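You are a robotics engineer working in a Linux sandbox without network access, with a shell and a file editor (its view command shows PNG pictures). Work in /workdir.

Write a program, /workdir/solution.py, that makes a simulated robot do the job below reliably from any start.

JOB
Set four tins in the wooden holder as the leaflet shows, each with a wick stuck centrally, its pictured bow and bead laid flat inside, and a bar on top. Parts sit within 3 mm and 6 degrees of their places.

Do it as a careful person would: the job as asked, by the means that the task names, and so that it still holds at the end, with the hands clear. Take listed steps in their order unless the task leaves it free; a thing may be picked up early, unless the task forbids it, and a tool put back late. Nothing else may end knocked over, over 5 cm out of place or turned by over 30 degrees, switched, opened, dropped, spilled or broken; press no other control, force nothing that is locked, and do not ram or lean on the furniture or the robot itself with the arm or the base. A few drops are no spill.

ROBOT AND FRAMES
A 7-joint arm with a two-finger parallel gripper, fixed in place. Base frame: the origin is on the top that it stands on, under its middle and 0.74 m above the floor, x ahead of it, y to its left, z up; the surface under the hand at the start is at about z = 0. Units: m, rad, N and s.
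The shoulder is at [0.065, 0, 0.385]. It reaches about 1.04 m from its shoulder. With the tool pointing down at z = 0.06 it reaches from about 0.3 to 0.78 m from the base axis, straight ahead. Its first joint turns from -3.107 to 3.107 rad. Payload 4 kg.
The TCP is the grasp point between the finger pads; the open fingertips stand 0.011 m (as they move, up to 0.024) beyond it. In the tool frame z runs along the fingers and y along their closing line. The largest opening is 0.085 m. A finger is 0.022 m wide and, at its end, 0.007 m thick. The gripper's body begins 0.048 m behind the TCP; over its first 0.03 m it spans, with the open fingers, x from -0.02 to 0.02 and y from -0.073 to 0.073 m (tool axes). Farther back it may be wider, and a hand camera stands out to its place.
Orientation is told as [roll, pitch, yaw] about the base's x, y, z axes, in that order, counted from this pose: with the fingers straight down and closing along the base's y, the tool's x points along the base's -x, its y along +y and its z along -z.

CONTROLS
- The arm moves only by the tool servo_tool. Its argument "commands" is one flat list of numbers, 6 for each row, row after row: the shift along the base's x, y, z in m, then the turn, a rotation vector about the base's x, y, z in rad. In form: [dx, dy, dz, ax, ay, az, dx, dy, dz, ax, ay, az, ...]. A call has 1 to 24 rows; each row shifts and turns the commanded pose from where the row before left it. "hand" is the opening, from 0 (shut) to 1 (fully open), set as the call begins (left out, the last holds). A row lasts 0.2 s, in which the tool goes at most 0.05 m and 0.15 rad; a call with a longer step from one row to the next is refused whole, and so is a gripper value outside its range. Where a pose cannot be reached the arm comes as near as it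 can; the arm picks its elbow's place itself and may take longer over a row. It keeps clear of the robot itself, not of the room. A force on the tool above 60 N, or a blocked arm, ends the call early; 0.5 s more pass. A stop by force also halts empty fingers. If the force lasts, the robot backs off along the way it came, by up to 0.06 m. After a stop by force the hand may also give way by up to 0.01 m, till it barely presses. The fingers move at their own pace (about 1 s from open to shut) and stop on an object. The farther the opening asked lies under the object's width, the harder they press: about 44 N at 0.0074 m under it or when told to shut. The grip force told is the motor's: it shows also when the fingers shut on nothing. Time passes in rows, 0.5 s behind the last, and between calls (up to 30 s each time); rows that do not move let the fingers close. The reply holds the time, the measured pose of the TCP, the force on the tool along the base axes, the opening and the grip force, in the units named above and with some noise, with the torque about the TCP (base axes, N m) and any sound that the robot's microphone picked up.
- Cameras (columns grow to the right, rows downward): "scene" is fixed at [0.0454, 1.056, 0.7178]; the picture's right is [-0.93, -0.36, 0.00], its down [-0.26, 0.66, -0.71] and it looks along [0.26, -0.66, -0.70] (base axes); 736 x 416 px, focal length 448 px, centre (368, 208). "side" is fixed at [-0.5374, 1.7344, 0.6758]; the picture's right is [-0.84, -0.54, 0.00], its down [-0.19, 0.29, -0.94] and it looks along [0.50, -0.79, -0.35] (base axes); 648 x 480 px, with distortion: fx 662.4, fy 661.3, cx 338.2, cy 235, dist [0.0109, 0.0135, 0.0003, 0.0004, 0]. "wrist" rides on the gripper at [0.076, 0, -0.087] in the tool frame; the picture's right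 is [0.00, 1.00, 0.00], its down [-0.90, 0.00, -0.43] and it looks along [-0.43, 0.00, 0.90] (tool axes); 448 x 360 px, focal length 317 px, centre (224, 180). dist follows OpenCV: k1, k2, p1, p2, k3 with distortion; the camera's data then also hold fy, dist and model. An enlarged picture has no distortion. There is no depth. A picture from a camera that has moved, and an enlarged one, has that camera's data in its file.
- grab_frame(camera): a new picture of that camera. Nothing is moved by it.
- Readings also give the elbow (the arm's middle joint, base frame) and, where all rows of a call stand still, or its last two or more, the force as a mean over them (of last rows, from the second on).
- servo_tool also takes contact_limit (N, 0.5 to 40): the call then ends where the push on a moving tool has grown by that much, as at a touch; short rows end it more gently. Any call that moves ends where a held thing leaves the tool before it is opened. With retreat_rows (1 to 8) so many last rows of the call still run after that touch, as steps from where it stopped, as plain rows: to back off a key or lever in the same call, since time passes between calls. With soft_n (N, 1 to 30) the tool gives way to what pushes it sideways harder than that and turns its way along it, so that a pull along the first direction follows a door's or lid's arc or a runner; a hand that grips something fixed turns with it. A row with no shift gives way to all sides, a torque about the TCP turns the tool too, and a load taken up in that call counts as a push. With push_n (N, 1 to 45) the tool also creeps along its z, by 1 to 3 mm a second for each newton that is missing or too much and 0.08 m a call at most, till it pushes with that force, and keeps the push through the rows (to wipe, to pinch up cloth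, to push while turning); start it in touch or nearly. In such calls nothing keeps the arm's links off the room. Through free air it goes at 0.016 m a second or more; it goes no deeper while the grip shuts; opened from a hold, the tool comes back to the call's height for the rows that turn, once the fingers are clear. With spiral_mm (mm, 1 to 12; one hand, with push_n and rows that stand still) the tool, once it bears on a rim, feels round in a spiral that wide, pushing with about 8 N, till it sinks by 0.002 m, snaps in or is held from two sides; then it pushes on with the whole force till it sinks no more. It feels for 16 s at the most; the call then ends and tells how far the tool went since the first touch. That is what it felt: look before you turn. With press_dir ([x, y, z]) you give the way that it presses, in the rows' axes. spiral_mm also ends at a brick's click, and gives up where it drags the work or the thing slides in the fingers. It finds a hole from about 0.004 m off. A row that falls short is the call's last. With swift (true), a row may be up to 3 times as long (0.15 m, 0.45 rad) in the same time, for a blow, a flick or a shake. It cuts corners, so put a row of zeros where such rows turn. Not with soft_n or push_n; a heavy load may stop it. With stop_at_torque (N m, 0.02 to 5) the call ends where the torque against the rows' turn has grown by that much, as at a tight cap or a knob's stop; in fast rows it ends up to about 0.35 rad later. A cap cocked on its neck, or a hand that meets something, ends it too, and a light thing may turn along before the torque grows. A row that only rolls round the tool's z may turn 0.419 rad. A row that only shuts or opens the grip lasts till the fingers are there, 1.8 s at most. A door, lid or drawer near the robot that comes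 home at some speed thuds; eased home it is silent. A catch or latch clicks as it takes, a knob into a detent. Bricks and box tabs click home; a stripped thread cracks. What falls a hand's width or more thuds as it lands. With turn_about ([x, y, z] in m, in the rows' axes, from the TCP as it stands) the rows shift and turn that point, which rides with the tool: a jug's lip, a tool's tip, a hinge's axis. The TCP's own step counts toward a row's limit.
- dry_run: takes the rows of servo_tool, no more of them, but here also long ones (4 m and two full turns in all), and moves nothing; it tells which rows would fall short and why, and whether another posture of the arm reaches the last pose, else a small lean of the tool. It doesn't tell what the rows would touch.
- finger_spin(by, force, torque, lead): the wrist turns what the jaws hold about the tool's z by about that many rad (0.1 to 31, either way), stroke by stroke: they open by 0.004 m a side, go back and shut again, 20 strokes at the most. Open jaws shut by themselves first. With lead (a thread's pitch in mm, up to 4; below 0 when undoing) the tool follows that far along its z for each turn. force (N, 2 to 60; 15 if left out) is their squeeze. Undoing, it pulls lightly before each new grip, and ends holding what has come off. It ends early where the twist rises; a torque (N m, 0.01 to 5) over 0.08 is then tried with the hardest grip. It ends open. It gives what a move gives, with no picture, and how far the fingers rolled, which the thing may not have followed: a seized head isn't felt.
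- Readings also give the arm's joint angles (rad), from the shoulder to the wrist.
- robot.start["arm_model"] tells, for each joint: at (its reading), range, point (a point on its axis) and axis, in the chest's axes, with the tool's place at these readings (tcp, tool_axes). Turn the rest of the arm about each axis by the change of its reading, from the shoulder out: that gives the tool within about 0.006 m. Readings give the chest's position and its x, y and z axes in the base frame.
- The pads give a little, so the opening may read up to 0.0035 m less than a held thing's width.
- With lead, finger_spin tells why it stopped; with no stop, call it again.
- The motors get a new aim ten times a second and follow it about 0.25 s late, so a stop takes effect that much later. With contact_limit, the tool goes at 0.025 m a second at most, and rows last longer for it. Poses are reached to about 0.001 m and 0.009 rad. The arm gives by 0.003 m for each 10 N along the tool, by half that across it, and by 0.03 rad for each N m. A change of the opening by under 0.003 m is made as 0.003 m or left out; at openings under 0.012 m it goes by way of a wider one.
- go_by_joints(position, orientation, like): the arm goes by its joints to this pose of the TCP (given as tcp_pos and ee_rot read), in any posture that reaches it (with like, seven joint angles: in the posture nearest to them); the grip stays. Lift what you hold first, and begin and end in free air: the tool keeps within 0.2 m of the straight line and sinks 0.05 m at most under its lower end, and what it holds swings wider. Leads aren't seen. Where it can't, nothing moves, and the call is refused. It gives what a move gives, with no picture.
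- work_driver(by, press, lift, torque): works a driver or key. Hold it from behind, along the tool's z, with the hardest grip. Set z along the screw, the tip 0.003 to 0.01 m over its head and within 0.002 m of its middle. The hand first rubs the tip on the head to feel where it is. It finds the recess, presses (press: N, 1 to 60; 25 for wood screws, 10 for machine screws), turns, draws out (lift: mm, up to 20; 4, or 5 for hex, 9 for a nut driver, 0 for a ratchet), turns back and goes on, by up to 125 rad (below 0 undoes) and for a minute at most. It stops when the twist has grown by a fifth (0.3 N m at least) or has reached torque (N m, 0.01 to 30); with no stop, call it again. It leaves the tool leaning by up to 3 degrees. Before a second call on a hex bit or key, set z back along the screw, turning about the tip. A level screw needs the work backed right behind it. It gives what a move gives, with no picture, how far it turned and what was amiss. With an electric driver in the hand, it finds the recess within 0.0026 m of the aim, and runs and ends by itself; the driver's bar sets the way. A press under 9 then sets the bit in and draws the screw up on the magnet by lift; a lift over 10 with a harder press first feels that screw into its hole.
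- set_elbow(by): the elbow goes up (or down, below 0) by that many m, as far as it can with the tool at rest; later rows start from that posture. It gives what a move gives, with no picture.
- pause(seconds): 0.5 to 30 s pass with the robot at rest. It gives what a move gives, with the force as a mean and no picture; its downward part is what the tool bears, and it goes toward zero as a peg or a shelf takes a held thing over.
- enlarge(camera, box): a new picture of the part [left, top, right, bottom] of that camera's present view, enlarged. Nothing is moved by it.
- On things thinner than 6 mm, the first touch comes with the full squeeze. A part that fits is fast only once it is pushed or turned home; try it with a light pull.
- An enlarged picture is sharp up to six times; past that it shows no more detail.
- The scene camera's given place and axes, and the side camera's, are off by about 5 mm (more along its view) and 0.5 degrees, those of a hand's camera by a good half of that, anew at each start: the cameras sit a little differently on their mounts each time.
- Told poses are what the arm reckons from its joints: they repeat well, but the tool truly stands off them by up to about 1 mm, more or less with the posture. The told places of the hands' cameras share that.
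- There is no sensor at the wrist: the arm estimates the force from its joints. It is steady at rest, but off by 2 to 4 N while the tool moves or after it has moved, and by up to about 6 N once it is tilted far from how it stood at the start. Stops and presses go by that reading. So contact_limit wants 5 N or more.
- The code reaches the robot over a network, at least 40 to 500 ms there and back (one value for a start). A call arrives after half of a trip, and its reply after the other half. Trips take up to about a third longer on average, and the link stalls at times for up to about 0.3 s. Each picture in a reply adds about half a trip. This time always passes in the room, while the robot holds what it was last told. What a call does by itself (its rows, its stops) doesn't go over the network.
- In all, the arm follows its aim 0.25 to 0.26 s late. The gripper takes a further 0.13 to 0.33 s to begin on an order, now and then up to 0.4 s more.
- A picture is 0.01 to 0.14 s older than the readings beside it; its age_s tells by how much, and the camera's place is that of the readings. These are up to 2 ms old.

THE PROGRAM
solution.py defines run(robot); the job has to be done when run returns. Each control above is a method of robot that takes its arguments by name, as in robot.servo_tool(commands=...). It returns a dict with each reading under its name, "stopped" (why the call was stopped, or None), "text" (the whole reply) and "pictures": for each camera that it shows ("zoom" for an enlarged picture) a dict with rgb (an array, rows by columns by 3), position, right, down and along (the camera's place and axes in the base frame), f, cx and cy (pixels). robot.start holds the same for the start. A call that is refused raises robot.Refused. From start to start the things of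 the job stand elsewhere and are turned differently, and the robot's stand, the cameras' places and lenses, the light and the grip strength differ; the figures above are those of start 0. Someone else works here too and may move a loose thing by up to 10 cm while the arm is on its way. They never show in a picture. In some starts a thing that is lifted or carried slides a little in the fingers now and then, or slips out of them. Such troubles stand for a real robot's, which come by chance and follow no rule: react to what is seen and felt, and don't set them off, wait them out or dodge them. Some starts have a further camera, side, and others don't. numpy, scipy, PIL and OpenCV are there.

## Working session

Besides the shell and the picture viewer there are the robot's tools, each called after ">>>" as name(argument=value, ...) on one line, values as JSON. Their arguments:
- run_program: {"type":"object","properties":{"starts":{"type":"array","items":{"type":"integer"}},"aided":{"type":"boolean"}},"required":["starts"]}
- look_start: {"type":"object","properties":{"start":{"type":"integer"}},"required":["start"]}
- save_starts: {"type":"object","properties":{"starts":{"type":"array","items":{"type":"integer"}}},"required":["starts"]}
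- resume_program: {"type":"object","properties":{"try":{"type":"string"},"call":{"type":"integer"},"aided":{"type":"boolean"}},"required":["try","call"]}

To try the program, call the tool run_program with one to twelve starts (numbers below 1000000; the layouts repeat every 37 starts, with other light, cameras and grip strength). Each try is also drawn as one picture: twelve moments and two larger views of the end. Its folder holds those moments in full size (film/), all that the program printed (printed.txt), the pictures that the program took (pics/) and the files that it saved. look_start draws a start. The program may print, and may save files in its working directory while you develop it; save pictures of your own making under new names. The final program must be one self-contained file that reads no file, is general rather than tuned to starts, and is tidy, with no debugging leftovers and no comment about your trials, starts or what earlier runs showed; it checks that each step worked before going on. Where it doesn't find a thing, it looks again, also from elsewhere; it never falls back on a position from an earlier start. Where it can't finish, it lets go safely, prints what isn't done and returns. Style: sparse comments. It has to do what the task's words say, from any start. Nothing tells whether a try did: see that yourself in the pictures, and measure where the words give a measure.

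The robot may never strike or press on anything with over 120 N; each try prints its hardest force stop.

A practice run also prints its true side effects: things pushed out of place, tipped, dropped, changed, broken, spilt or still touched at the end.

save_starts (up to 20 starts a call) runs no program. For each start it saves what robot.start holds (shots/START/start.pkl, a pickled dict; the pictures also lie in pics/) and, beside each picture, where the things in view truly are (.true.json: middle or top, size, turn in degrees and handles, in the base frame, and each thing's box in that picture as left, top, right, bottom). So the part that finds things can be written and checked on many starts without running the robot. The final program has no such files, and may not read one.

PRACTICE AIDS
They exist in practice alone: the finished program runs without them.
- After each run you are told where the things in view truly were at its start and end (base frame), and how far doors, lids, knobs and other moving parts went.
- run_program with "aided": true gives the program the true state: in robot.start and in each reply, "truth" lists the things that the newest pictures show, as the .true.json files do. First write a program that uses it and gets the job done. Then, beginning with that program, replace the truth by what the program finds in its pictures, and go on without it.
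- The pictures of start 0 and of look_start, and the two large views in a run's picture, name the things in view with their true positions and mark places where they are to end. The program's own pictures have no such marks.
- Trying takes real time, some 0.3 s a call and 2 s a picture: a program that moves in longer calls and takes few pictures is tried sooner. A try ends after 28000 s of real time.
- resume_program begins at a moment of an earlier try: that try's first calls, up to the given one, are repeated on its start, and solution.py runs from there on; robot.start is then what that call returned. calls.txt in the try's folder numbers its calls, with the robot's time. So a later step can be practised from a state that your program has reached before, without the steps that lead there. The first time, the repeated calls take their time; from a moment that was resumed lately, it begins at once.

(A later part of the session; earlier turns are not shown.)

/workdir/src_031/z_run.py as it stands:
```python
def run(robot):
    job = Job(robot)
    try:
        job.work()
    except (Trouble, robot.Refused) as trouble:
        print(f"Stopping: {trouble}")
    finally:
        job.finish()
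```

```bash
cd /workdir && cat src/g_job.py
```

```text
# ---------------------------------------------------------------- the job

# The places along the holder's x, from the middle of a pocket. A bow lies flat only when it is clear of the
# wick's tab, so the wick and the bow each give way by a part of what is allowed.
PLACE = {"tin": 0.0, "wick": 0.0, "bow": 0.00935, "bead": -0.0126, "bar": 0.0}
WICK_OUT, BOW_DROP, BOW_OUTMOST, BOW_CLEAR, BEAD_CLEAR = -0.0018, 0.0104, 0.0117, 0.0132, 0.0119
BAR_SEAT = TIN_H - 0.002
GOOD_FIT = {"tin": 0.55, "wick": 0.45, "bow": 0.55, "bead": 0.55, "bar": 0.4}


class Slid(Trouble):
    """The part is still held, but no longer as it was taken."""


class Gone(Trouble):
    """A part that was put in its place is not to be seen there."""

    def __init__(self, part):
        super().__init__(f"the {part.kind} is not in its place")
        self.part = part


class Job:
    def __init__(self, robot):
        self.robot, self.arm = robot, Arm(robot)
        self.mount = np.zeros(7)
        self.world = None
        self.done = {kind: [None] * 4 for kind in ("tin", "wick", "bow", "bead", "bar")}
        self.play = np.zeros((4, 3))  # how far each tin stands off the middle of its pocket
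        self.held = self.grip = None
        self.ghosts, self.surveys, self.patience = [], 0, 6

    # ---- looking

    def picture(self):
        return View(self.robot.grab_frame(camera="wrist")["pictures"]["wrist"], self.arm.gap).mounted(self.mount)

    def enlarged(self, box):
        return self.robot.enlarge(camera="wrist", box=[int(round(x)) for x in box])["pictures"]["zoom"]

    def sharp_picture(self):
        h, w = self.robot.start["pictures"]["wrist"]["rgb"].shape[:2]
        tiles = [[self.enlarged([x, y, x + w / 2, y + h / 2]) for x in (0, w / 2)] for y in (0, h / 2)]
        return View(stitch(tiles), self.arm.gap).mounted(self.mount)

    def close_up(self, point, half):
        lens = self.robot.start["pictures"]["wrist"]
        size = np.array(lens["rgb"].shape[1::-1], float)
        d = CAMERA_AXES @ (self.arm.pose.into(point) - CAMERA_AT) - self.mount[:3]
        reach = size / 2 * np.clip(2 * lens["f"] * half / d[2] / size[1], 1 / 6, 1)
        middle = np.clip([lens["cx"], lens["cy"]] + lens["f"] * d[:2] / d[2], reach, size - reach)
        return View(self.enlarged([*(middle - reach), *(middle + reach)]), self.arm.gap).mounted(self.mount)

    def refit(self, part, views, **options):
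        if part.kind == "wick":
            return fit_wick(views, part, **options)
        if part.kind in ("bow", "bead"):
            return fit_trinket(views, part, self.world.palette, self.world.of("wick"), **options)
        return (fit_tin if part.kind == "tin" else fit_bar)(views, part, **options)

    def look_at(self, part, **options):
        """The part as the hand's camera shows it from where the hand is."""
        view = self.close_up(part.middle, {"tin": 0.038, "wick": 0.034, "bar": 0.046}.get(part.kind, 0.02))
        if self.held and self.held.kind != part.kind:
            view.hide(hull_points(self.in_hand()))
        if part.kind == "wick":
            options = {"lift": 0.0003, "held": self.held is not None, **options}
        return self.refit(part, [view], **options)

    def go_look(self, point, slants, unlike=()):
        """Takes the camera to the handiest place over a point; gives the level part of its line of sight."""
        clearance, options = self.world.obstacles(), []
        for (rank, slant), side in itertools.product(enumerate(np.radians(slants)), all_round()):
            pose, way = camera_pose(point, 0.205, side, slant), np.sin(slant) * unit(side)
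            if within_reach(pose) and all(np.linalg.norm(way - other) > 0.3 for other in unlike):
                options.append((strain(pose) + 0.15 * abs(pose.twist - self.arm.twist) + 0.2 * rank, pose, way))
        for _, pose, way in sorted(options, key=lambda option: option[0]):
            if clearance(pose, self.arm.gap) > 0.012:
                self.travel(pose)
                return way
        raise Trouble("there is no place to look from")

    def look_round(self, point, half):
        """Close-ups of a place from two sides."""
        views, ways = [], []
        for _ in range(2):
            ways.append(self.go_look(point, (-20, 20, -10, 10, -30), ways))
            views.append(self.close_up(point, half))
        return views

    def inspect(self, k):
        """Looks straight down at pocket k and measures what is in it against its label."""
        holder, label = self.world.holder, self.world.holder.out(LABELS[k], HOLDER_TOP)
        tin, wick, _, bead, bar = (parts[k] for parts in self.done.values())
        self.arm.open_to(FULL_GAP)
        self.go_look(self.world.pocket(k) + (-0.003 * unit(holder.yaw) if bead else 0), (0, -8, 8))
        view = self.close_up(label, 0.036)
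        pixel = find_label(view, holder, k)
        if pixel is None:
            raise Trouble("a label is not where it was")
        off = view.ray_to(pixel, HOLDER_TOP) - label

        def measure(part, view):
            seen = self.measure(replace(part, foot=part.foot + off), view)
            if seen.score < GOOD_FIT[part.kind]:
                raise Gone(part)
            shift = at_height(seen.foot - off - part.foot, 0.0)
            for rider in inner if part is tin else [part]:
                rider.foot = rider.foot + shift
            part.yaw, part.score, part.flat = seen.yaw, seen.score, seen.flat
            return seen

        inner, view = [part for part in self.contents(k) if part is not bar], self.close_up(tin.middle, 0.034)
        if bar:
            view.hide(hull_points(measure(bar, self.close_up(bar.middle, 0.05))))
        for part in inner:
            if not (bar and part is wick):
                measure(part, view)
        self.play[k] = tin.foot - self.world.pocket(k)

    def measure(self, part, view):
        """A part in a tin, from above; a bow or a bead is searched for all over the tin."""
        if part.kind == "wick":
            return fit_tip(view, part)
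        seen = self.refit(part, [view])
        if seen.score < GOOD_FIT[part.kind] and part.kind in ("bow", "bead"):
            for spot in spot_trinkets([view], (Frame(part.foot), 0.045), self.world.palette, self.world.holder):
                other = self.refit(replace(part, foot=at_height(spot.foot, part.foot[2]), yaw=spot.yaw), [view])
                seen = max(seen, other, key=lambda fit: fit.score)
        return replace(seen, flat=part.kind != "bead" or sees_through(view, seen))

    def overview(self, holder):
        """Pictures of the bench round the holder from well above everything; each call takes others."""
        arm, views = self.arm, []
        arm.open_to(FULL_GAP)
        self.check(arm.shift(max(0.0, 0.31 - arm.pose.p[2]) * UP, 0.04))
        stand = np.vstack([shell(*STAND, 0.02), shell(*POLE, 0.02)])
        frame = Frame(holder.origin, holder.yaw + 0.3 * np.sin(2.0 * self.surveys))
        for row, y in enumerate((-0.32, -0.16, 0.0, 0.16, 0.31)):
            for x in (0.19, 0.0, -0.19)[::1 - 2 * (row % 2)]:
                options = []
                for side, slant in itertools.product(all_round(), np.radians([0, 10, -10, 20, -20, 30, -30])):
                    pose = camera_pose(frame.out([x, y]), 0.41 / np.cos(slant), side, slant)
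                    pose = pose.moved(max(0.0, 0.285 - lowest(pose, body_boxes(arm.gap) + finger_boxes(arm.gap))) * UP)
                    over_bench = min(apart(pose.wrist + SHOULDER, p) for p in np.linspace(SHOULDER, holder.origin, 5)) < 0.3
                    if within_reach(pose) and over_bench and apart(pose.p, holder.origin) < 0.42:
                        habit = 0.15 * abs(pose.twist - 0.8 * np.sin(2.5 * self.surveys)) + 0.1 * abs(pose.twist - arm.twist)
                        options.append((4 * abs(slant) + habit, pose))
                for _, pose in sorted(options, key=lambda option: option[0]):
                    path = sweep(arm.pose, arm.twist, pose)
                    if all(box_gap(p.into(stand), body_boxes(arm.gap)) > 0.03 for p in path[len(path) // 3:]):
                        arm.follow(path)
                        arm.raise_elbow()
                        arm.rest(1)
                        views.append(self.sharp_picture())
                        break
        self.surveys += 1
        return views

    def find_the_holder(self):
        arm, picture = self.arm, self.robot.start["pictures"]["scene"]
        for swing in (0.4, -0.8, 0.0):
            holder, score = find_holder(View(picture), SHOULDER, 0.8, 0.004, np.radians(np.arange(0, 360, 4)))
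            if score > 0.72:
                return holder
            self.check(arm.shift(max(0.0, 0.33 - arm.pose.p[2]) * UP, 0.04))
            aside = carried(arm.pose, Part("", SHOULDER), SHOULDER, swing)
            self.check(arm.follow(line(arm.pose, aside)))
            picture = self.robot.grab_frame(camera="scene")["pictures"]["scene"]
        raise Trouble("the holder was not found")

    def get_bearings(self):
        """Finds the holder, calibrates the hand's camera on its labels and maps the bench."""
        holder = self.find_the_holder()
        views = self.overview(holder)
        matches = [find_holder(view, holder.origin, 0.04, 0.0015, holder.yaw + np.radians(quarter + np.arange(-6, 6.1, 1.5)))
                   for view in showing(views, holder.origin)[:3] for quarter in (0, 90, 180, 270)]
        holder = max(matches, key=lambda match: match[1])[0]
        self.apply(*calibrate(views, holder), views)
        self.world = World(views, self.holder)
        near, clearance = [], self.world.obstacles()
        for twist, slant, distance, aside in ((0, 0, 0.27, 0), (1.3, -0.35, 0.3, 0.03), (2.4, -0.05, 0.25, 0),
                                              (1.2, 0.1, 0.36, -0.09), (0, -0.45, 0.3, 0), (-1.2, 0.1, 0.33, 0.09),
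                                              (-2.4, -0.27, 0.28, 0), (-1.4, 0, 0.24, 0)):
            side = heading(holder.origin - SHOULDER) + twist
            pose = camera_pose(Frame(holder.origin, side).out([-0.02, aside], HOLDER_TOP), distance, side, slant)
            if within_reach(pose) and clearance(pose, FULL_GAP) > 0.02:
                self.travel(pose)
                near.append(self.picture())
        self.apply(*calibrate(views + near, self.holder), views)
        self.world.holder = self.holder
        self.world.map(views)
        self.take_stock(views)

    def apply(self, mount, holder, views):
        self.mount, self.holder, self.arm.level = mount, holder, mount[6]
        self.arm.note(self.arm.reply)
        for view in views:
            view.mounted(mount)

    def look_again(self):
        views = self.overview(self.world.holder)
        self.world.map(views)
        self.take_stock(views)

    def take_stock(self, views):
        """Lists anew all the parts that are not in their places."""
        world = self.world
        world.parts = [part for part in world.parts if part.placed]
        area, palette = world.area, world.palette

        def fitted(spots):
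            spots = [replace(p, foot=at_height(p.foot, world.floor(p.foot))) for p in spots if not world.cluttered(p.foot)]
            return [self.refit(p, showing(views, p.foot + 0.01 * UP)[:4]) for p in spots[:150]]

        def grounded(wick):
            floor = world.floor(wick.foot)
            flat = abs(wick.foot[2] - floor) < 0.0025 and wick.axis[2] > np.cos(0.05)
            return replace(wick, foot=at_height(wick.foot, floor)) if flat else wick

        def keep(found, most=4):
            for part in sorted(found, key=lambda part: -part.score):
                others = world.of(part.kind)
                known = any(apart(part.middle, other.middle) < 0.009 for other in others + self.ghosts)
                if part.score > GOOD_FIT[part.kind] and len(others) < most and not known:
                    world.parts.append(part)

        keep(fitted(spot_tins(views, area, palette)))
        keep(fitted(spot_bars(views, area, palette, world.holder)))
        if len(world.of("wick")) < 4:
            keep([grounded(wick) for wick in fitted(spot_standing_wicks(views, area, palette)) if wick.score > 0.55])
        if len(world.of("wick")) < 4:
            keep([fit_lying_wick(showing(views, wick.middle)[:4], wick)
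                  for wick in spot_lying_wicks(views, area, palette) if not world.cluttered(wick.middle)])
        keep(fitted(spot_trinkets(views, area, palette, world.holder)), most=12)

    # ---- moving

    def check(self, stopped):
        if stopped:
            raise Trouble(f"the arm was stopped: {stopped}")

    def load(self):
        if self.held is None:
            return []
        local = self.grip.pose.into(np.vstack([body_points(self.held), self.held.foot]))
        return [(local.min(0), local.max(0))]

    def fly(self, goal):
        """Goes to a pose no higher than the things on the way demand."""
        arm, load, clearance = self.arm, self.load(), self.world.obstacles([self.held], berth=0.008)
        for height in np.arange(min(arm.pose.p[2], goal.p[2], 0.33), 0.34, 0.012):
            up, over = arm.pose.above(height), goal.above(height)
            if all(clearance(pose, arm.gap, load) > 0.007 and lowest(pose, finger_boxes(arm.gap) + load) > 0.012
                   for steps in (1, 3) for pose in sweep(up, arm.twist, over, steps)):
                break
        self.check(arm.follow(line(arm.pose, up) + [up] + sweep(up, arm.twist, over) + [over] + line(over, goal)))
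        arm.raise_elbow()

    def travel(self, goal):
        arm, bearing = self.arm, heading(self.world.holder.origin - SHOULDER)
        for _ in range(3):
            if arm.flipped:
                self.fly(Pose(at_height(SHOULDER + 0.37 * unit(bearing), 0.2), tool_axes(bearing + np.clip(arm.twist, -2.5, 2.5))))
                self.check(arm.unflip())
            self.fly(goal)
            if arm.at(goal, 0.06, 0.3) and not arm.at(goal, 0.002, 0.015):
                self.check(arm.follow(line(arm.pose, goal)))
            if arm.at(goal, 0.005, 0.05) and not arm.flipped:
                break
        if not arm.at(goal, 0.005, 0.05):
            raise Trouble("the arm did not reach its pose")

    def approach(self, goal, way, last=0.008):
        """Goes along `way` to `last` before a pose and lines up with it there."""
        before = goal.moved(-last * way)
        self.check(self.arm.follow(line(self.arm.pose, before, 0.015)))
        self.check(self.arm.settle(before))

    def feel(self, by):
        """Goes on gently; tells whether that ended at a touch. A true touch stops the hand twice, or holds it back."""
        arm, way = self.arm, by / np.linalg.norm(by)
        goal, touch = arm.pose.p + by, None
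        while arm.shift(by, 0.003, contact_limit=5):
            if self.held and not self.holding():
                raise Trouble(f"the {self.held.kind} slipped out")
            left = (goal - arm.pose.p) @ way
< truncated lines 288-446 >
....wide - self.grip.width)
        self.check(self.arm.shift(-0.065 * self.arm.pose.axes[:, 2], 0.012))

    # ---- putting down

    def free_spots(self, part):
        """Bare places on the bench with room all round, the handiest first."""
        world = self.world
        spots = world.holder.out(lattice((-0.3, -0.3), (0.3, 0.3), 0.02))
        taken = np.vstack([world.fixtures, world.furniture] + [body_points(p) for p in world.parts if p is not part])
        room = cKDTree(taken[:, :2]).query(spots[:, :2])[0] - (0.03 if part.kind in ("tin", "bar") or part.lying else 0.01)
        out = np.linalg.norm((spots - SHOULDER)[:, :2], axis=1)
        costs = (4 * ramp(room, 0.07 if part.lying else 0.045, 0.01) + 10 * np.maximum(abs(out - 0.47) - 0.1, 0)
                 + 2 * np.linalg.norm(spots - part.foot, axis=1) + np.linalg.norm(spots - world.holder.origin, axis=1))
        return [spots[k] for k in np.argsort(costs) if room[k] > 0.012 and not world.cluttered(spots[k])
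                and world.floor(spots[k]) == 0]

    def park(self):
        """Sets the held part down on the bench, where it can be taken in a better grip."""
        arm, part, grip = self.arm, self.held, self.grip
        goal, height = part, 0.0
        if grip.rights:
            spin = Rotation.align_vectors([UP], [part.axis])[0].as_matrix()
            grip = replace(grip, pose=Pose(part.foot + spin @ (grip.pose.p - part.foot), spin @ grip.pose.axes))
            goal = replace(part, axis=UP.copy())
        elif part.lying:
            height = max(TAB_R, part.foot[2] - lowest(grip.pose, finger_boxes(grip.width)))
        best = (np.inf, None, None)
        for rank, spot in enumerate(self.free_spots(part)[:40:3]):
            places = [(at_height(spot - goal.lying * WICK_H / 2 * unit(a), height + 0.0007), a) for a in all_round(12)]
            if goal.lying or part.kind in ("bow", "bar"):
                places = [place for place in places if self.handy(replace(goal, foot=place[0], yaw=place[1]))]
            cost, pose, place = self.best_pose(goal, grip, places, [part])
            best = min(best, (cost + 0.05 * rank, pose, place), key=lambda option: option[0])
            if best[0] < 0.3 + 0.05 * rank:
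                break
        if best[0] > 4:
            raise Trouble(f"there is no room to set a {part.kind} down")
        _, pose, (foot, yaw) = best
        self.travel(pose.moved(0.025 * UP))
        self.approach(pose, -UP, 0.01)
        self.feel(pose.p - arm.pose.p)
        if goal.lying:
            part.foot, part.yaw, part.axis = at_height(foot, TAB_R), yaw, np.cos(0.12) * unit(yaw) - np.sin(0.12) * UP
        else:
            part.foot, part.yaw, part.axis = at_height(foot, 0.0), yaw, UP.copy()
        self.let_go()

    def handy(self, part):
        """Whether a part that lay so could be taken in the grip that it needs next."""
        if part.lying:
            part = replace(part, foot=at_height(part.foot, TAB_R), axis=np.cos(0.12) * unit(part.yaw) - np.sin(0.12) * UP)
        clearance = self.world.obstacles([self.held])
        return any((grip.direct or grip.rights) and within_reach(grip.pose) and within_reach(grip.hover)
                   and strain(grip.pose) < 0.3 and min(clearance(p, grip.wide) for p in (grip.pose, grip.hover)) > 0.005
                   for grip in GRIPS[part.kind](part, self.world))

    def carry_over(self, k, rise):
        """Brings the held part above its place in pocket k; gives that place."""
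        _, pose, place = self.best_pose(self.held, self.grip, self.places(self.held, self.grip, k), self.contents(k))
        if pose is None:
            raise Slid(f"the {self.held.kind} cannot reach its place in this grip")
        self.travel(pose.moved(rise * UP))
        return place

    def touch_down(self, k, slack):
        """Sets the held part on the tin's floor until it is seen to stand in its place there."""
        arm, part, way = self.arm, self.held, -unit(self.world.holder.yaw)
        self.sight(k)
        goal = self.line_up(self.aim(part.kind, k))
        self.check(arm.shift(at_height(goal.p - 0.0016 * way - arm.pose.p, 0.0)))
        for attempt in range(5):
            self.approach(goal.moved(-0.0016 * way), -UP, 0.002 if attempt else 0.003)
            self.check(arm.glide(goal, way))
            if not self.feel(-0.009 * UP) or abs(arm.pose.p[2] - goal.p[2]) > (0.005 if part.kind == "wick" else 0.0025):
                raise Slid(f"the {part.kind} does not meet the tin's floor where it should")
            self.sight(k)
            aim = self.aim(part.kind, k)
            seen = self.look_at(replace(self.in_hand(), foot=at_height(self.in_hand().foot, aim[2])))
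            if seen.score < (0.25 if part.kind == "bead" else 0.36):
                raise Slid(f"the {part.kind} has slid in the fingers")
            part_off = Frame(aim, self.world.holder.yaw).into(seen.foot)
            if inside(part_off, np.multiply(slack, 1 + attempt / 3)):
                break
            goal = arm.pose.moved(at_height(aim - seen.foot, 0.0))
        return at_height(seen.foot, aim[2])

    def put_tin(self, k):
        arm = self.arm
        foot, _ = self.carry_over(k, 0.02)
        goal = self.line_up(foot)
        self.approach(goal, -UP, 0.011)
        self.feel(goal.p - 0.002 * UP - arm.pose.p)
        if arm.pose.p[2] > goal.p[2] + 0.003:
            raise Slid("the tin does not go into its pocket")
        self.let_go(0.01)
        return foot, 0.0

    def put_wick(self, k):
        self.carry_over(k, 0.035)
        for attempt in range(4):
            try:
                foot = self.touch_down(k, (0.0004, 0.0009))
            except Trouble:
                foot = at_height(self.in_hand().foot, self.aim("wick", k)[2])
                if not self.holding() or not self.lifts_tin(k):
                    raise
                break
            self.check(self.arm.shift(-(0.0015 + 0.0004 * attempt) * UP, 0.001))
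            self.arm.rest(12)
            if self.lifts_tin(k):
                break
        else:
            raise Slid("the wick does not stick")
        self.let_go(0.012)
        return foot, 0.0

    def lifts_tin(self, k):
        """Lifts the held wick a little; if the tin comes up with it, sets that down again."""
        arm, tin, low = self.arm, self.done["tin"][k], self.arm.pose
        self.check(arm.shift(0.011 * UP, 0.002))
        view, merits = [self.close_up(tin.middle, 0.042)], []
        for by in (arm.pose.p - low.p, 0.0):
            seen = fit_rim(view, replace(tin, foot=tin.foot + by), (0.002, 0.001))
            merits.append(seen.score - apart(seen.foot, tin.foot + by) / 0.005)
        if merits[0] > merits[1]:
            self.check(arm.shift(low.p + 0.0012 * UP - arm.pose.p, 0.002))
        return merits[0] > merits[1]

    def put_bow(self, k):
        """The fingers straddle the wick and drop the bow from as low as they fit into the tin."""
        arm = self.arm
        _, yaw = self.carry_over(k, 0.064)
        tin = self.sight(k)
        foot = Frame(tin.foot, yaw).out([BOW_DROP, 0], tin.foot[2] + TIN_FLOOR)
        goal = self.line_up(foot + 0.0095 * UP, yaw)
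        self.approach(goal, -UP, 0.056)
        self.approach(goal, -UP, 0.018)
        if self.feel(goal.p - arm.pose.p) and arm.pose.p[2] > goal.p[2] + 0.004:
            raise Slid("the bow does not go into the tin")
        for _ in range(3):
            self.release(0.003)
            arm.open_to(0.016)
            if arm.gap < 0.019:
                break
        self.check(arm.shift(0.065 * UP, 0.012))
        return foot, yaw

    def put_bead(self, k):
        """The tin's wall is close behind the fingers. They open by the least that they do without a wider swing."""
        arm = self.arm
        self.carry_over(k, 0.064)
        foot = self.touch_down(k, (0.0004, 0.0005))
        self.release(0.004)
        self.check(arm.shift(0.012 * UP + 0.001 * unit(self.world.holder.yaw), 0.003))
        self.check(arm.shift(0.058 * UP, 0.012))
        return foot, 0.0

    def put_bar(self, k):
        arm, wick = self.arm, self.done["wick"][k]
        foot, yaw = self.carry_over(k, 0.042)
        self.sight(k)
        foot, tip = self.aim("bar", k), wick.foot + WICK_H * UP
        over = self.line_up(tip, yaw)
        self.approach(over, -UP, 0.003)
        if self.feel(-0.016 * UP):
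            self.check(arm.shift(0.02 * UP))
            raise Slid("the bar does not go over the wick")
        goal = over.moved(foot - tip)
        self.approach(goal, -UP, 0.005)
        self.feel(goal.p - 0.002 * UP - arm.pose.p)
        if arm.pose.p[2] > goal.p[2] + 0.003:
            raise Slid("the bar does not sit down on the tin")
        self.let_go(0.008)
        return foot, yaw

    # ---- checking and correcting

    def twist_off(self, part):
        """How far a part is turned from its place."""
        yaw = part.yaw - self.world.holder.yaw
        return {"bow": wrap(yaw), "bar": wrap(2 * yaw - np.pi) / 2}.get(part.kind, 0.0)

    def misfit(self, part, k):
        """The share of what is allowed that a part is off its place, by the pocket or by the tin."""
        if not part.flat:
            return np.inf
        place = self.done["tin"][k].foot + PLACE[part.kind] * unit(self.world.holder.yaw)
        off = max(apart(part.foot, place), apart(part.foot, place - self.play[k]))
        return max(np.hypot(off, 0.0013 * (part.kind == "bow")) / 0.003, abs(self.twist_off(part)) / np.radians(6))

    def bow_lies_well(self, k, strict):
        bow, wick = self.done["bow"][k], self.done["wick"][k]
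        clear = apart(bow.foot, wick.foot) > min(BOW_CLEAR, apart(self.aim("bow", k), wick.foot)) - 0.00025
        return clear and self.misfit(bow, k) < (0.9 if strict else 0.97) and abs(self.twist_off(bow)) < np.radians(3.5 if strict else 4.5)

    def drag(self, k):
        """Presses the fingertips on the bow, astride the wick, and draws it toward its place."""
        arm, bow, wick = self.arm, self.done["bow"][k], self.done["wick"][k]
        shift = at_height(self.aim("bow", k) - bow.foot, 0.0)
        way = shift / np.linalg.norm(shift)
        slips_off_tab = 0.0005 * (apart(bow.foot, wick.foot) < 0.0122 and shift @ way > 0.0012)
        shift, spin = way * min(0.004, shift @ way - slips_off_tab), np.clip(-self.twist_off(bow), -0.25, 0.25)
        along = heading(bow.foot + shift / 2 - wick.foot) - spin / 2
        spot = bow.foot + 0.0055 * unit(along) + (BOW_H - 0.0002) * UP
        poses = [pad_on(spot, tool_axes(along + flip), 0.0105, edge) for flip, edge in ((0, PAD_HALF), (np.pi, -PAD_HALF))]
        start = min(poses, key=lambda pose: strain(pose) + 0.05 * abs(pose.twist - arm.twist) + 9 * (not within_reach(pose)))
        arm.open_to(0.0105)
        self.travel(start.moved(0.056 * UP))
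        self.approach(start.moved(-0.001 * way), -UP, 0.004)
        self.check(arm.shift(0.0007 * way))
        if self.feel(-0.008 * UP):
            goal = carried(arm.pose, bow, bow.foot + shift, bow.yaw + spin)
            self.check(arm.shift(-0.0009 * UP))
            halfway = Pose(at_height(goal.p - 0.5 * shift, arm.pose.p[2]), goal.axes)
            if abs(spin) > 0.02 or shift @ way > 0.002:
                self.check(arm.follow(line(arm.pose, halfway, 0.001)))
            self.check(arm.glide(goal, way))
            bow.foot, bow.yaw = bow.foot + shift, bow.yaw + spin
        self.check(arm.shift(0.06 * UP, 0.016))

    def confirm(self, k):
        """Measures what is in pocket k, and draws the bow into its place."""
        self.inspect(k)
        for attempt in range(8):
            if not self.done["bow"][k] or self.done["bead"][k] or self.bow_lies_well(k, attempt < 3):
                break
            self.drag(k)
            self.inspect(k)

    # ---- the steps

    def loose(self, kind, k):
        parts = self.world.of(kind, placed=False)
        if kind in ("bow", "bead"):
            inks = self.world.palette.inks[kind]

            def unlike(part, ink):
                return np.linalg.norm((part.tone - ink)[1:])

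            parts = [part for part in parts if unlike(part, inks[k]) < min(0.45, 0.1 + min(unlike(part, ink) for ink in inks))]
        return parts

    def in_the_way(self, k):
        """Loose parts where the tin of pocket k has to go."""
        return [part for part in self.world.parts if not part.placed and part.kind != "tin"
                and np.linalg.norm((body_points(part) - self.world.pocket(k))[:, :2], axis=1).min() < TIN_R + 0.005]

    def unload(self):
        """Puts down what is still held and gets the hand clear; tells whether a part was set down in good order."""
        arm = self.arm
        if self.held and self.holding():
            try:
                self.check(arm.shift(0.02 * UP))
                self.park()
                return True
            except Trouble:
                arm.shift(-max(0.0, lowest(arm.pose, finger_boxes(arm.gap) + self.load())) * UP, 0.004, contact_limit=5)
                arm.open_to(arm.gap + 0.004)
        self.held = None
        arm.shift(0.04 * UP)
        return False

    def put(self, kind, k):
        """Fetches a part for pocket k; tells whether it went there, or only to where it is handier."""
        blocking = self.in_the_way(k) if kind == "tin" else []
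        parts = blocking or self.loose(kind, k)
        if not parts:
            raise Trouble(f"no {kind} was found")
        self.take(parts, None if blocking else k)
        part = self.held
        if blocking or not self.grip.direct:
            self.park()
            return False
        part.foot, part.yaw = getattr(self, "put_" + kind)(k)
        part.axis, part.placed, self.done[kind][k] = UP.copy(), True, part
        return True

    def step(self, kind, k):
        setbacks = 0
        for _ in range(20):
            try:
                if self.done[kind][k] or self.put(kind, k):
                    self.confirm(k)
                    return
            except Trouble as trouble:
                print(f"{kind} {k + 1}: {trouble}")
                setbacks += 1
                if setbacks == self.patience:
                    break
                if isinstance(trouble, Gone):
                    trouble.part.placed, self.done[trouble.part.kind][k] = False, None
                if not self.unload():
                    self.look_again()
        raise Trouble(f"{kind} {k + 1} could not be put in")

    def work(self):
        for kind, k in itertools.product(self.done, range(4)):
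            if not self.done[kind][k]:
                self.step(kind, k)

    def finish(self):
        self.unload()
        self.arm.shift(max(0.0, 0.2 - self.arm.pose.p[2]) * UP, 0.03)
        undone = [f"{kind} {k + 1}" for kind, parts in self.done.items() for k, part in enumerate(parts)
                  if not part or self.misfit(part, k) > 1]
        print("Not done: " + ", ".join(undone) if undone else "All four tins are ready.")
```

```bash
cd /workdir && sed -n 280,452p src/g_job.py; cat src/z_run.py
```

```text
    def feel(self, by):
        """Goes on gently; tells whether that ended at a touch. A true touch stops the hand twice, or holds it back."""
        arm, way = self.arm, by / np.linalg.norm(by)
        goal, touch = arm.pose.p + by, None
        while arm.shift(by, 0.003, contact_limit=5):
            if self.held and not self.holding():
                raise Trouble(f"the {self.held.kind} slipped out")
            left = (goal - arm.pose.p) @ way
            if left < 0.0015 or (touch is not None and touch - left < 0.001):
                return True
            by, touch = left * way, left
        left = (goal - arm.pose.p) @ way
        if left > 0.0016:
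            self.check(arm.shift(-left * way))
        return left > 0.0016

    def holding(self):
        return abs(self.arm.gap - self.grip.width) < (0.0012 if self.grip.width < 0.01 else 0.0022)

    # ---- taking

    def aim(self, kind, k):
        """Where a part is to go in pocket k: halfway between what the pocket and what the tin ask for."""
        if kind == "tin":
            return self.world.pocket(k)
        tin = self.done["tin"][k]
        frame, floor = Frame(tin.foot - self.play[k] / 2, self.world.holder.yaw), tin.foot[2] + TIN_FLOOR
        if kind == "wick":
            return frame.out([WICK_OUT, 0], floor)
        x, y = frame.into(self.done["wick"][k].foot)
        if kind == "bar":
            return frame.out([0.6 * x, 0.6 * y], tin.foot[2] + BAR_SEAT)
        if kind == "bead":
            return frame.out([min(x - BEAD_CLEAR, -0.012), frame.into(tin.foot)[1]], floor)
        return frame.out([min(x + BOW_CLEAR, BOW_OUTMOST), y / 2], floor)

    def places(self, part, grip, k):
        """How the part may end in pocket k, as (foot, yaw)."""
        yaws = {"tin": all_round(), "bow": [0.0], "bar": [np.pi / 2, -np.pi / 2],
                "wick": part.yaw - heading(grip.pose.axes[:, 0]) + np.array([np.pi / 2, -np.pi / 2]),
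                "bead": [part.yaw - heading(grip.pose.axes[:, 2])]}[part.kind]
        return [(self.aim(part.kind, k), self.world.holder.yaw + yaw) for yaw in yaws]

    def best_pose(self, part, grip, places, skip=()):
        """The easiest of the poses that bring the part to one of the places, with its cost and place."""
        clearance, best = self.world.obstacles([part, *skip]), (np.inf, None, None)
        poses = [(carried(grip.pose, part, *place), place) for place in places]
        for pose, place in sorted(poses, key=lambda option: strain(option[0])):
            if strain(pose) < best[0] and within_reach(pose) and within_reach(pose.moved(0.06 * UP)):
                rises = (0.012, 0.03) if part.kind != "tin" and self.world.on_holder(place[0]) else (0, 0.025)
                cost = strain(pose) + risk(min(clearance(pose.moved(rise * UP), grip.wide) for rise in rises))
                best = min(best, (cost, pose, place), key=lambda option: option[0])
        return best

    def sight(self, k):
        """Looks at the tin of pocket k from where the hand is; what is in the tin goes with it."""
        tin = self.done["tin"][k]
        before = tin.foot
        self.update(tin, self.look_at(tin))
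        for part in self.contents(k)[1:]:
            part.foot = part.foot + tin.foot - before
        return tin

    def contents(self, k):
        return [parts[k] for parts in self.done.values() if parts[k]]

    def plan(self, parts, k):
        """The part and grip that promise the safest way to pocket k; with k None, to anywhere."""
        options = [(grip.cost + strain(grip.pose) + (0 if grip.direct else 2), part, grip)
                   for part in parts for grip in GRIPS[part.kind](part, self.world)
                   if within_reach(grip.pose) and within_reach(grip.hover)]
        clearances, rated = {part: self.world.obstacles([part]) for part in parts}, []
        for cost, part, grip in sorted(options, key=lambda option: option[0]):
            if len(rated) >= 4 and cost > sorted(option[0] for option in rated)[3]:
                break
            lifted = 0.004 * (part.lying and not grip.rights)
            cost += risk(min(clearances[part](grip.pose.backed(back), grip.wide) for back in (lifted, 0.02, 0.04, 0.065)))
            if grip.direct and k is not None:
                placing = self.best_pose(part, grip, self.places(part, grip, k), self.contents(k))[0]
                grip.direct = placing < 4
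                cost += placing if grip.direct else 2
            rated.append((cost, part, grip))
        for cost, part, grip in sorted(rated, key=lambda option: option[0])[:12]:
            if cost < 14 and self.arm.can_follow(sweep(self.arm.pose, self.arm.twist, grip.hover)[::2] + [grip.hover, grip.pose]):
                return part, grip
        raise Trouble(f"there is no way to take a {parts[0].kind}")

    def update(self, part, seen):
        if seen.score < GOOD_FIT[part.kind]:
            raise Trouble(f"a {part.kind} is not where it was")
        part.foot, part.yaw, part.axis, part.score = seen.foot, seen.yaw, seen.axis, seen.score

    def study(self, wick):
        """Makes sure of a lying wick from near by."""
        seen = fit_lying_wick(self.look_round(wick.middle, 0.06), wick)
        if seen.score < GOOD_FIT["wick"]:
            self.ghosts.append(wick)
        self.update(wick, seen)

    def take(self, parts, k):
        arm = self.arm
        part, grip = self.plan(parts, k)
        if part.lying:
            self.study(part)
            part, grip = self.plan([part], k)
        for _ in range(3):
            arm.open_to(grip.wide)
            self.travel(grip.hover)
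            planned = replace(part)
            self.update(part, self.look_at(part))
            grip.pose = carried(grip.pose, planned, at_height(part.foot, planned.foot[2]), part.yaw)
            if apart(part.foot, planned.foot) < 0.003 and abs(wrap(part.yaw - planned.yaw)) < 0.12:
                break
            part, grip = self.plan([part], k)
        else:
            raise Trouble(f"a {part.kind} does not hold still")
        way = grip.pose.axes[:, 2]
        self.approach(grip.pose, way, {"tin": 0.02, "wick": 0.012 if part.lying else 0.026}.get(part.kind, 0.014))
        touched = self.feel(grip.pose.p - arm.pose.p)
        if part.lying and grip.pose.into(part.middle)[2] > 0 and not touched and lowest(grip.pose, finger_boxes(0.0023)) < self.world.floor(part.middle) + 0.001:
            touched = self.feel(-0.002 * UP)
        if touched and arm.pose.p[2] - grip.pose.p[2] > 0.003:
            arm.shift(-0.05 * way)
            raise Trouble(f"something is in the way of a {part.kind}")
        self.check(arm.shift(0.0005 * UP) if touched else arm.settle(grip.pose))
        arm.open_to(grip.squeeze)
        arm.rest(2)
        self.held, self.grip = part, grip
        if not self.holding():
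            self.let_go()
            raise Trouble(f"the grip on a {part.kind} failed")
        grip.pose = arm.pose
        self.check(arm.shift(0.012 * UP, 0.006))
        self.check(arm.shift(-0.03 * way, 0.015))
        if not self.holding():
            raise Trouble(f"the {part.kind} slipped out")

    def in_hand(self):
        """Where the held part would be if it had stayed as it was taken."""
        part, spin = self.held, self.arm.pose.axes @ self.grip.pose.axes.T
        return replace(part, foot=self.arm.pose.out(self.grip.pose.into(part.foot)), axis=spin @ part.axis,
                       yaw=heading(spin @ unit(part.yaw)))

    def line_up(self, foot, yaw=None):
        """Looks at the held part; gives the pose that brings it to its place."""
        expected = self.in_hand()
        seen = self.look_at(expected)
        if not self.holding():
            raise Trouble(f"the {seen.kind} slipped out")
        slack = 0.002 if seen.kind in ("bow", "bead") else 0.004
        if seen.score < 0.8 * GOOD_FIT[seen.kind] or apart(seen.foot, expected.foot) > slack:
            raise Slid(f"the {seen.kind} has slid in the fingers")
        return carried(self.arm.pose, replace(seen, foot=at_height(seen.foot, expected.foot[2])), foot,
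                       seen.yaw if yaw is None else yaw)

    def release(self, by):
        """Opens the fingers by so much, and by more if they stay on the part."""
        arm, before = self.arm, self.arm.gap
        self.held = None
        for extra in (0.0, 0.0015, 0.003):
            arm.open_to(before + by + extra)
            arm.rest(1)
            if arm.gap > min(before + 0.002, FULL_GAP - 0.001):
                break

    def let_go(self, by=None):
        self.release(by or self.grip.wide - self.grip.width)
        self.check(self.arm.shift(-0.065 * self.arm.pose.axes[:, 2], 0.012))

    # ---- putting down

    def free_spots(self, part):
        """Bare places on the bench with room all round, the handiest first."""
def run(robot):
    job = Job(robot)
    try:
        job.get_bearings()
        job.work()
    except (Trouble, robot.Refused) as trouble:
        print(f"Stopping: {trouble}")
    finally:
        job.finish()
```

```bash
cd /workdir && cat src/f_grips.py src/e_world.py
```

```text
# ---------------------------------------------------------------- ways to take a part

KNOT_X = 0.0013


@dataclass
class Grip:
    pose: Pose
    wide: float  # the opening on the way in and out
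    width: float  # the opening on the part
    squeeze: float  # the opening asked
    cost: float
    direct: bool = False  # whether the part can go to its place in this grip
    rights: bool = False  # whether it serves to stand a lying wick up

    @property
    def hover(self):
        return self.pose.backed(0.065)


def pad_on(point, axes, gap, across=0.0, back=0.0):
    """The pose that brings a spot between the pads, `back` from their tips, to a point."""
    return Pose(point - axes @ np.array([across, 0, tip_reach(gap) - back]), axes)


def pitched(side, degrees):
    """Tool axes leaning about the closing line; above 0 the hand leans away from its camera."""
    return tool_axes(side, np.radians(degrees), side + np.pi)


def low_corner(degrees):
    return -PAD_HALF * np.clip(degrees / 25, -1, 1)


def tips_at(pose, gaps, z):
    return pose.moved((z - min(lowest(pose, finger_boxes(gap)) for gap in gaps)) * UP)


def carried(pose, part, foot, yaw):
    """The pose that keeps the hand's hold on a part when that is at another place."""
    spin = turn((yaw - part.yaw) * UP)
    return Pose(foot + spin @ (pose.p - part.foot), spin @ pose.axes)


def all_round(count=24):
    return np.arange(count) * 2 * np.pi / count


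def tin_grips(tin, world):
    for side, lean in itertools.product(all_round(), (0, 10, -10, 20, -20, 30, -30, 38, 45)):
        pose = pad_on(tin.foot + (TIN_H - 0.0005) * UP, pitched(side, lean), 0.057, back=0.0115)
        for wide in (0.072, 0.066):
            yield Grip(pose, wide, 0.0572, 0.054, abs(lean) / 30 + (wide < 0.07) * 0.5, direct=abs(lean) <= 30)


def wick_grips(wick, world):
    if not wick.lying:
        for side, lean in itertools.product(all_round(), (0, 10, -10, 20, -20, 30, -30)):
            pose = pad_on(wick.foot + 0.042 * wick.axis, pitched(side, lean), 0.0023, back=0.01)
            yield Grip(pose, 0.018, 0.0023, 0.0, abs(lean) / 30, direct=lean == 0 and wick.axis[2] > np.cos(0.06))
        return
    for flip in (0, 1):
        side, sign = wick.yaw + flip * np.pi, 2 * flip - 1
        if wick.foot[2] < TAB_R + 0.0015 and world.floor(wick.foot + WICK_H * wick.axis) == 0 and wick.axis[2] < -0.08:
            for lean in (44, 40):
                pose = pad_on(wick.foot + 0.034 * wick.axis, pitched(side, sign * lean), 0.0023, low_corner(sign * lean))
                yield Grip(tips_at(pose, [0.0023], 0.0), 0.016, 0.0023, 0.0, (44 - lean) / 10 - 1, rights=True)
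        for spot, lean, wide in itertools.product((0.02, 0.025, 0.03, 0.036, 0.044), (0, 15, -15, 30, -30), (0.014, 0.009)):
            point = wick.foot + spot * wick.axis
            pose = pad_on(point, pitched(side, lean), 0.0023, low_corner(lean))
            yield Grip(tips_at(pose, [0.0023], max(world.floor(point), point[2] - 0.003)), wide, 0.0023, 0.0,
                       1.5 + abs(lean) / 30 + abs(spot - 0.025) * 30 + (wide < 0.01) * 0.4)


def bow_grips(bow, world):
    """The pads take the tips of the loops with their very edge, so that they fit into the tin."""
    for flip, lean in itertools.product((0, 1), (0, 8, -8, 16, -16, 24, -24)):
        side = bow.yaw + flip * np.pi
        edge = (1 - 2 * flip) if lean == 0 else -np.sign(lean)
        outward = edge * (1 - 2 * flip)
        corner = bow.frame.out([KNOT_X + outward * (0.0007 if lean == 0 else 0.003), 0], bow.foot[2] + 0.002)
        yield Grip(pad_on(corner, pitched(side, lean), 0.0229, edge * PAD_HALF), 0.032, 0.0229, 0.019,
                   abs(lean) / 30, direct=lean == 0)


def bead_grips(bead, world):
    """The pads take the bead with a corner; a slight lean keeps their other corner above the bow."""
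    for side, lean in itertools.product(all_round(), (6.5, -6.5, 16, -16, 26, -26)):
        beyond, below = (0.002, 0.0015) if abs(lean) < 10 else (0.003, 0.0025)
        corner = bead.foot + (BEAD_MID - below) * UP - np.sign(lean) * beyond * unit(side)
        yield Grip(pad_on(corner, pitched(side, lean), 0.0148, -np.sign(lean) * PAD_HALF), 0.022, 0.0148, 0.011,
                   abs(lean) / 30 + 0.3 * (lean < 0), direct=abs(lean) < 10)


def bar_grips(bar, world):
    for flip, lean, roll in itertools.product((0, np.pi), (0, 10, -10, 20, -20, 30, -30, 38, 44), (0, 12, -12)):
        for side, shifts, wide, width in ((bar.yaw + flip, (0, 0.015, -0.015, 0.028, -0.028), 0.026, 0.014),
                                          (bar.yaw + flip + np.pi / 2, (0, 0.005, -0.005), FULL_GAP, 0.076)):
            if roll and width > 0.02:
                continue
            axes = pitched(side, lean) @ turn([np.radians(roll), 0, 0])
            for shift in shifts:
                across = low_corner(lean) * (1 if width < 0.02 else 0.7)
                pose = pad_on(bar.foot + 0.004 * UP + shift * unit(side), axes, width, across)
                plain = not (lean or roll)
                yield Grip(tips_at(pose, (wide, width), bar.foot[2] + (0.004 if plain else 0.0015)), wide, width,
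                           width - 0.003, abs(lean) / 30 + abs(roll) / 8 + abs(shift) * 20 + 0.5 * (width > 0.02),
                           direct=abs(lean) <= 10 and not roll and not shift and width < 0.02)


GRIPS = {"tin": tin_grips, "wick": wick_grips, "bow": bow_grips, "bead": bead_grips, "bar": bar_grips}


def strain(pose):
    """How near a pose takes the arm to its stops, or to rolling its forearm over."""
    _, below, beside = wrist_bend(pose)
    return (0.5 * (pose.twist / 2.75) ** 4 + 0.3 * ramp(np.hypot(*pose.wrist[:2]), 0.28, 0.25)
            + 0.8 * ramp(abs(beside) - 0.7 * max(below, 0), 0.03, 0.25))


def risk(room):
    return 1.5 * ramp(room, 0.007, 0.0) + (4 - 1000 * room if room < 0 else 0)


# ---------------------------------------------------------------- what stands on the bench

STAND = np.array([-0.083, -0.123, 0.058]), np.array([0.123, 0.223, 0.101])
POLE = np.array([-0.085, 0.145, 0.0]), np.array([-0.015, 0.215, 0.7])
TRAY_HALF, TRAY_FLOOR, TRAY_RIM = np.array([0.097, 0.054]), 0.004, 0.008
CARD_HALF, CARD_TOP = np.array([0.092, 0.0225]), 0.006
LEAFLET_WIDTH, LEAFLET_HEIGHT, LEAFLET_SLOPE = 0.42, 0.3, np.radians(62)


def find_slab(views, area, palette, half):
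    """A pale-edged, flat rectangle of the given size, or None."""
    grid = Grid(*area, 0.0025)
    edge, count = mosaic(views, grid, 0.007, palette.grey)
    taken, _ = mosaic(views, grid, 0.007, lambda view: 1 - palette.bare(view))
    taken[count == 0] = 0.5
    scores, yaws = best_turn(grid.step, 0.125, np.radians(np.arange(0, 180, 2)), lambda local: (
        mean_under(edge, inside(local, half) & ~inside(local, half - 0.004)) / 3
        + mean_under(taken, inside(local, half)) * 2 / 3
        - mean_under(taken, inside(local, half + 0.008) & ~inside(local, half + 0.001))))
    for row, col in summits(scores, 0.65, 20):
        return Frame(grid.place(col, row), grid.frame.yaw + yaws[row, col])
    return None


def find_leaflet(views, holder, palette):
    """The middle of the leaflet's foot, with x pointing behind it, or None."""
    grid = Grid(holder, 0.6, 0.004)
    bare, count = mosaic(views, grid, 0.002, palette.bare)
    grey, _ = mosaic(views, grid, 0.002, palette.grey)
    sheet = np.float32((count > 0) * grey * (1 - bare))

    def score(local):
        depth, along = local[..., 0], abs(local[..., 1]) - LEAFLET_WIDTH / 2
        return (mean_under(sheet, (abs(depth - 0.005) < 0.005) & (along < 0))
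                + mean_under(bare, (abs(depth + 0.005) < 0.005) & (along < 0))
                + mean_under(bare, (abs(depth - 0.005) < 0.005) & (abs(along - 0.02) < 0.02)) / 2) / 2.5

    scores, yaws = best_turn(grid.step, 0.26, np.radians(np.arange(0, 360, 1.5)), score)
    for row, col in summits(scores, 0.8, 30):
        return Frame(grid.place(col, row), holder.yaw + yaws[row, col])
    return None


def lies_on(frame, half, points):
    return inside(frame.into(points), half) if frame else np.zeros(np.shape(points)[:-1], bool)


def shell(low, high, step):
    points = lattice(low, high, step)
    return points[np.any(np.isclose(points, low) | np.isclose(points, high), axis=1)]


def body_points(part):
    if part.kind == "wick":
        return np.vstack([part.foot + np.outer(np.linspace(0, WICK_H, 15), part.axis), tab_ring(part.foot, part.axis, 12)])
    if part.kind == "tin":
        return part.foot + np.vstack([ring(TIN_R, TIN_H, 48), ring(0.026, TIN_H / 2), ring(TIN_FOOT_R, 0)])
    if part.kind == "bead":
        return part.foot + np.vstack([ring(BEAD_R, BEAD_MID, 10), ring(0.004, 2 * BEAD_MID - 0.001, 5)])
    half, top = (BAR_HALF, BAR_H) if part.kind == "bar" else (BOW_HALF, BOW_H)
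    return part.frame.out(lattice(-half, half, 0.005), part.foot[2] + top)


def hull_points(part):
    """Points round all that a part hides from above."""
    points = body_points(part)
    if part.kind == "wick":
        return points
    points = np.vstack([points, points - np.outer(points[:, 2] - part.foot[2], UP) * (part.kind != "bead")])
    return (points[:, None] + ring(0.001, 0, 4)).reshape(-1, 3)


def box_gap(local, boxes):
    """The least distance of points from the boxes; below 0 inside one."""
    least = 1.0
    for low, high in boxes:
        beyond = np.maximum(np.subtract(low, local), local - high)
        worst = beyond.max(1)
        k = worst < min(least, 0.04)
        if k.any():
            least = min(least, np.where(worst[k] < 0, worst[k], np.linalg.norm(np.maximum(beyond[k], 0), axis=1)).min())
    return min(least, 0.04)


class World:
    """The holder, the tray, the loose parts and whatever else is in the hand's way."""

    def __init__(self, views, holder):
        self.holder, self.area = holder, (holder, 0.45)
        self.palette = Palette(views, holder)
        self.leaflet = find_leaflet(views, holder, self.palette)
        self.parts = []
        self.map(views)

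    def map(self, views):
        """Carves away all the space through which a camera has seen the bare top."""
        self.tray, self.card = (find_slab(views, self.area, self.palette, half) for half in (TRAY_HALF, CARD_HALF))
        self.grid = grid = Grid(self.holder, 0.6, 0.004)
        points = grid.points(0)
        clear = {view: cv2.erode(np.maximum(self.palette.bare(view), self.palette.wooden(view)), np.ones((2, 2)))
                 for view in views}
        known = self.on_holder(points, 0.006) | lies_on(self.tray, TRAY_HALF + 0.006, points)
        known |= lies_on(self.card, CARD_HALF + 0.006, points)
        known |= np.all((points[..., :2] > STAND[0][:2] - 0.03) & (points[..., :2] < STAND[1][:2] + 0.03), -1)
        for tin in spot_tins(views, self.area, self.palette):
            if fit_rim(showing(views, tin.middle), tin).score > 0.4:
                known |= np.linalg.norm(points - tin.foot, axis=-1) < TIN_R + 0.012
        behind = np.zeros(grid.shape, bool)
        if self.leaflet:
            behind = inside(self.leaflet.into(points) - [0.15, 0], [0.152, LEAFLET_WIDTH / 2 + 0.004])

        share, count = mosaic(views, grid, 0.004, clear.get)
        solid = ndimage.binary_opening((share * count < 0.5) & ~known & ~behind, np.ones((5, 5)))
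        self.heights = np.zeros(grid.shape)
        blobs, _ = ndimage.label(solid)
        big = np.bincount(blobs.ravel())[blobs] * grid.step ** 2 > 0.005
        levels = np.arange(0.008, 0.275, 0.012)
        cloud = []
        for z in levels:
            self.heights[solid] = z
            share, count = mosaic(views, grid, z, clear.get)
            above = solid & (share * count < 0.5) & (big | (z < 0.04))
            skin = solid & ~ndimage.binary_erosion(above, iterations=2, border_value=1)
            cloud.append(points[::2, ::2][skin[::2, ::2]] + z * UP)
            solid = above
        self.heights[behind] = 0.3
        cloud += [shell(*STAND, 0.012), shell(*POLE, 0.02)]
        if self.leaflet:
            face = lattice((0, -LEAFLET_WIDTH / 2), (LEAFLET_HEIGHT, LEAFLET_WIDTH / 2), 0.008)
            cloud.append(self.leaflet.out(face * [np.cos(LEAFLET_SLOPE), 1]) + np.outer(face[:, 0] * np.sin(LEAFLET_SLOPE), UP))
        self.furniture = np.vstack(cloud)

        top = lattice(HOLDER_LOW, HOLDER_HIGH, 0.005)
        top = top[np.linalg.norm(top[:, None] - POCKETS, axis=2).min(1) > POCKET_R]
        low = [self.holder.out(top, HOLDER_TOP)]
        if self.card:
            low.append(self.card.out(lattice(-CARD_HALF, CARD_HALF, 0.005), CARD_TOP))
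        if self.tray:
            low.append(self.tray.out(shell(-TRAY_HALF + 0.001, TRAY_HALF - 0.001, 0.004), TRAY_RIM))
        self.fixtures = np.vstack(low)

    def on_holder(self, points, margin=0.0):
        local = self.holder.into(points)
        return np.all((local > HOLDER_LOW - margin) & (local < HOLDER_HIGH + margin), -1)

    def pocket(self, k):
        return self.holder.out(POCKETS[k], POCKET_FLOOR)

    def cell(self, point):
        col, row = np.clip(self.grid.cell(point).round().astype(int), 0, 2 * self.grid.mid)
        return row, col

    def cluttered(self, point):
        return self.heights[self.cell(point)] > 0

    def floor(self, point):
        """The height of what a small thing at this place rests on."""
        for tin in self.of("tin"):
            if apart(tin.foot, point) < TIN_R - 0.004:
                return tin.foot[2] + TIN_FLOOR
        if self.on_holder(point):
            return POCKET_FLOOR if min(apart(self.pocket(k), point) for k in range(4)) < POCKET_R else HOLDER_TOP
        if lies_on(self.tray, TRAY_HALF, point):
            return TRAY_FLOOR
        return CARD_TOP if lies_on(self.card, CARD_HALF, point) else 0.0

    def of(self, kind, placed=None):
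        return [part for part in self.parts if part.kind == kind and placed in (None, part.placed)]

    def obstacles(self, skip=(), berth=0.001):
        """A function that tells how near the hand, with its load, comes to anything."""
        small = np.vstack([self.fixtures] + [body_points(part) for part in self.parts if part not in skip])

        def clearance(pose, gap, load=()):
            boxes = finger_boxes(gap) + body_boxes(gap) + list(load)
            least = lowest(pose, body_boxes(gap))
            for points, size in ((self.furniture, 0.005), (small, berth)):
                near = points[(abs(points - pose.out([0, 0, -0.13])) < 0.25).all(1)]
                local = pose.into(near)
                local = local[(abs(local[:, :2]) < 0.14).all(1) & (local[:, 2] < 0.11)]
                if len(local):
                    least = min(least, box_gap(local, boxes) - size)
            return least

        return clearance
```

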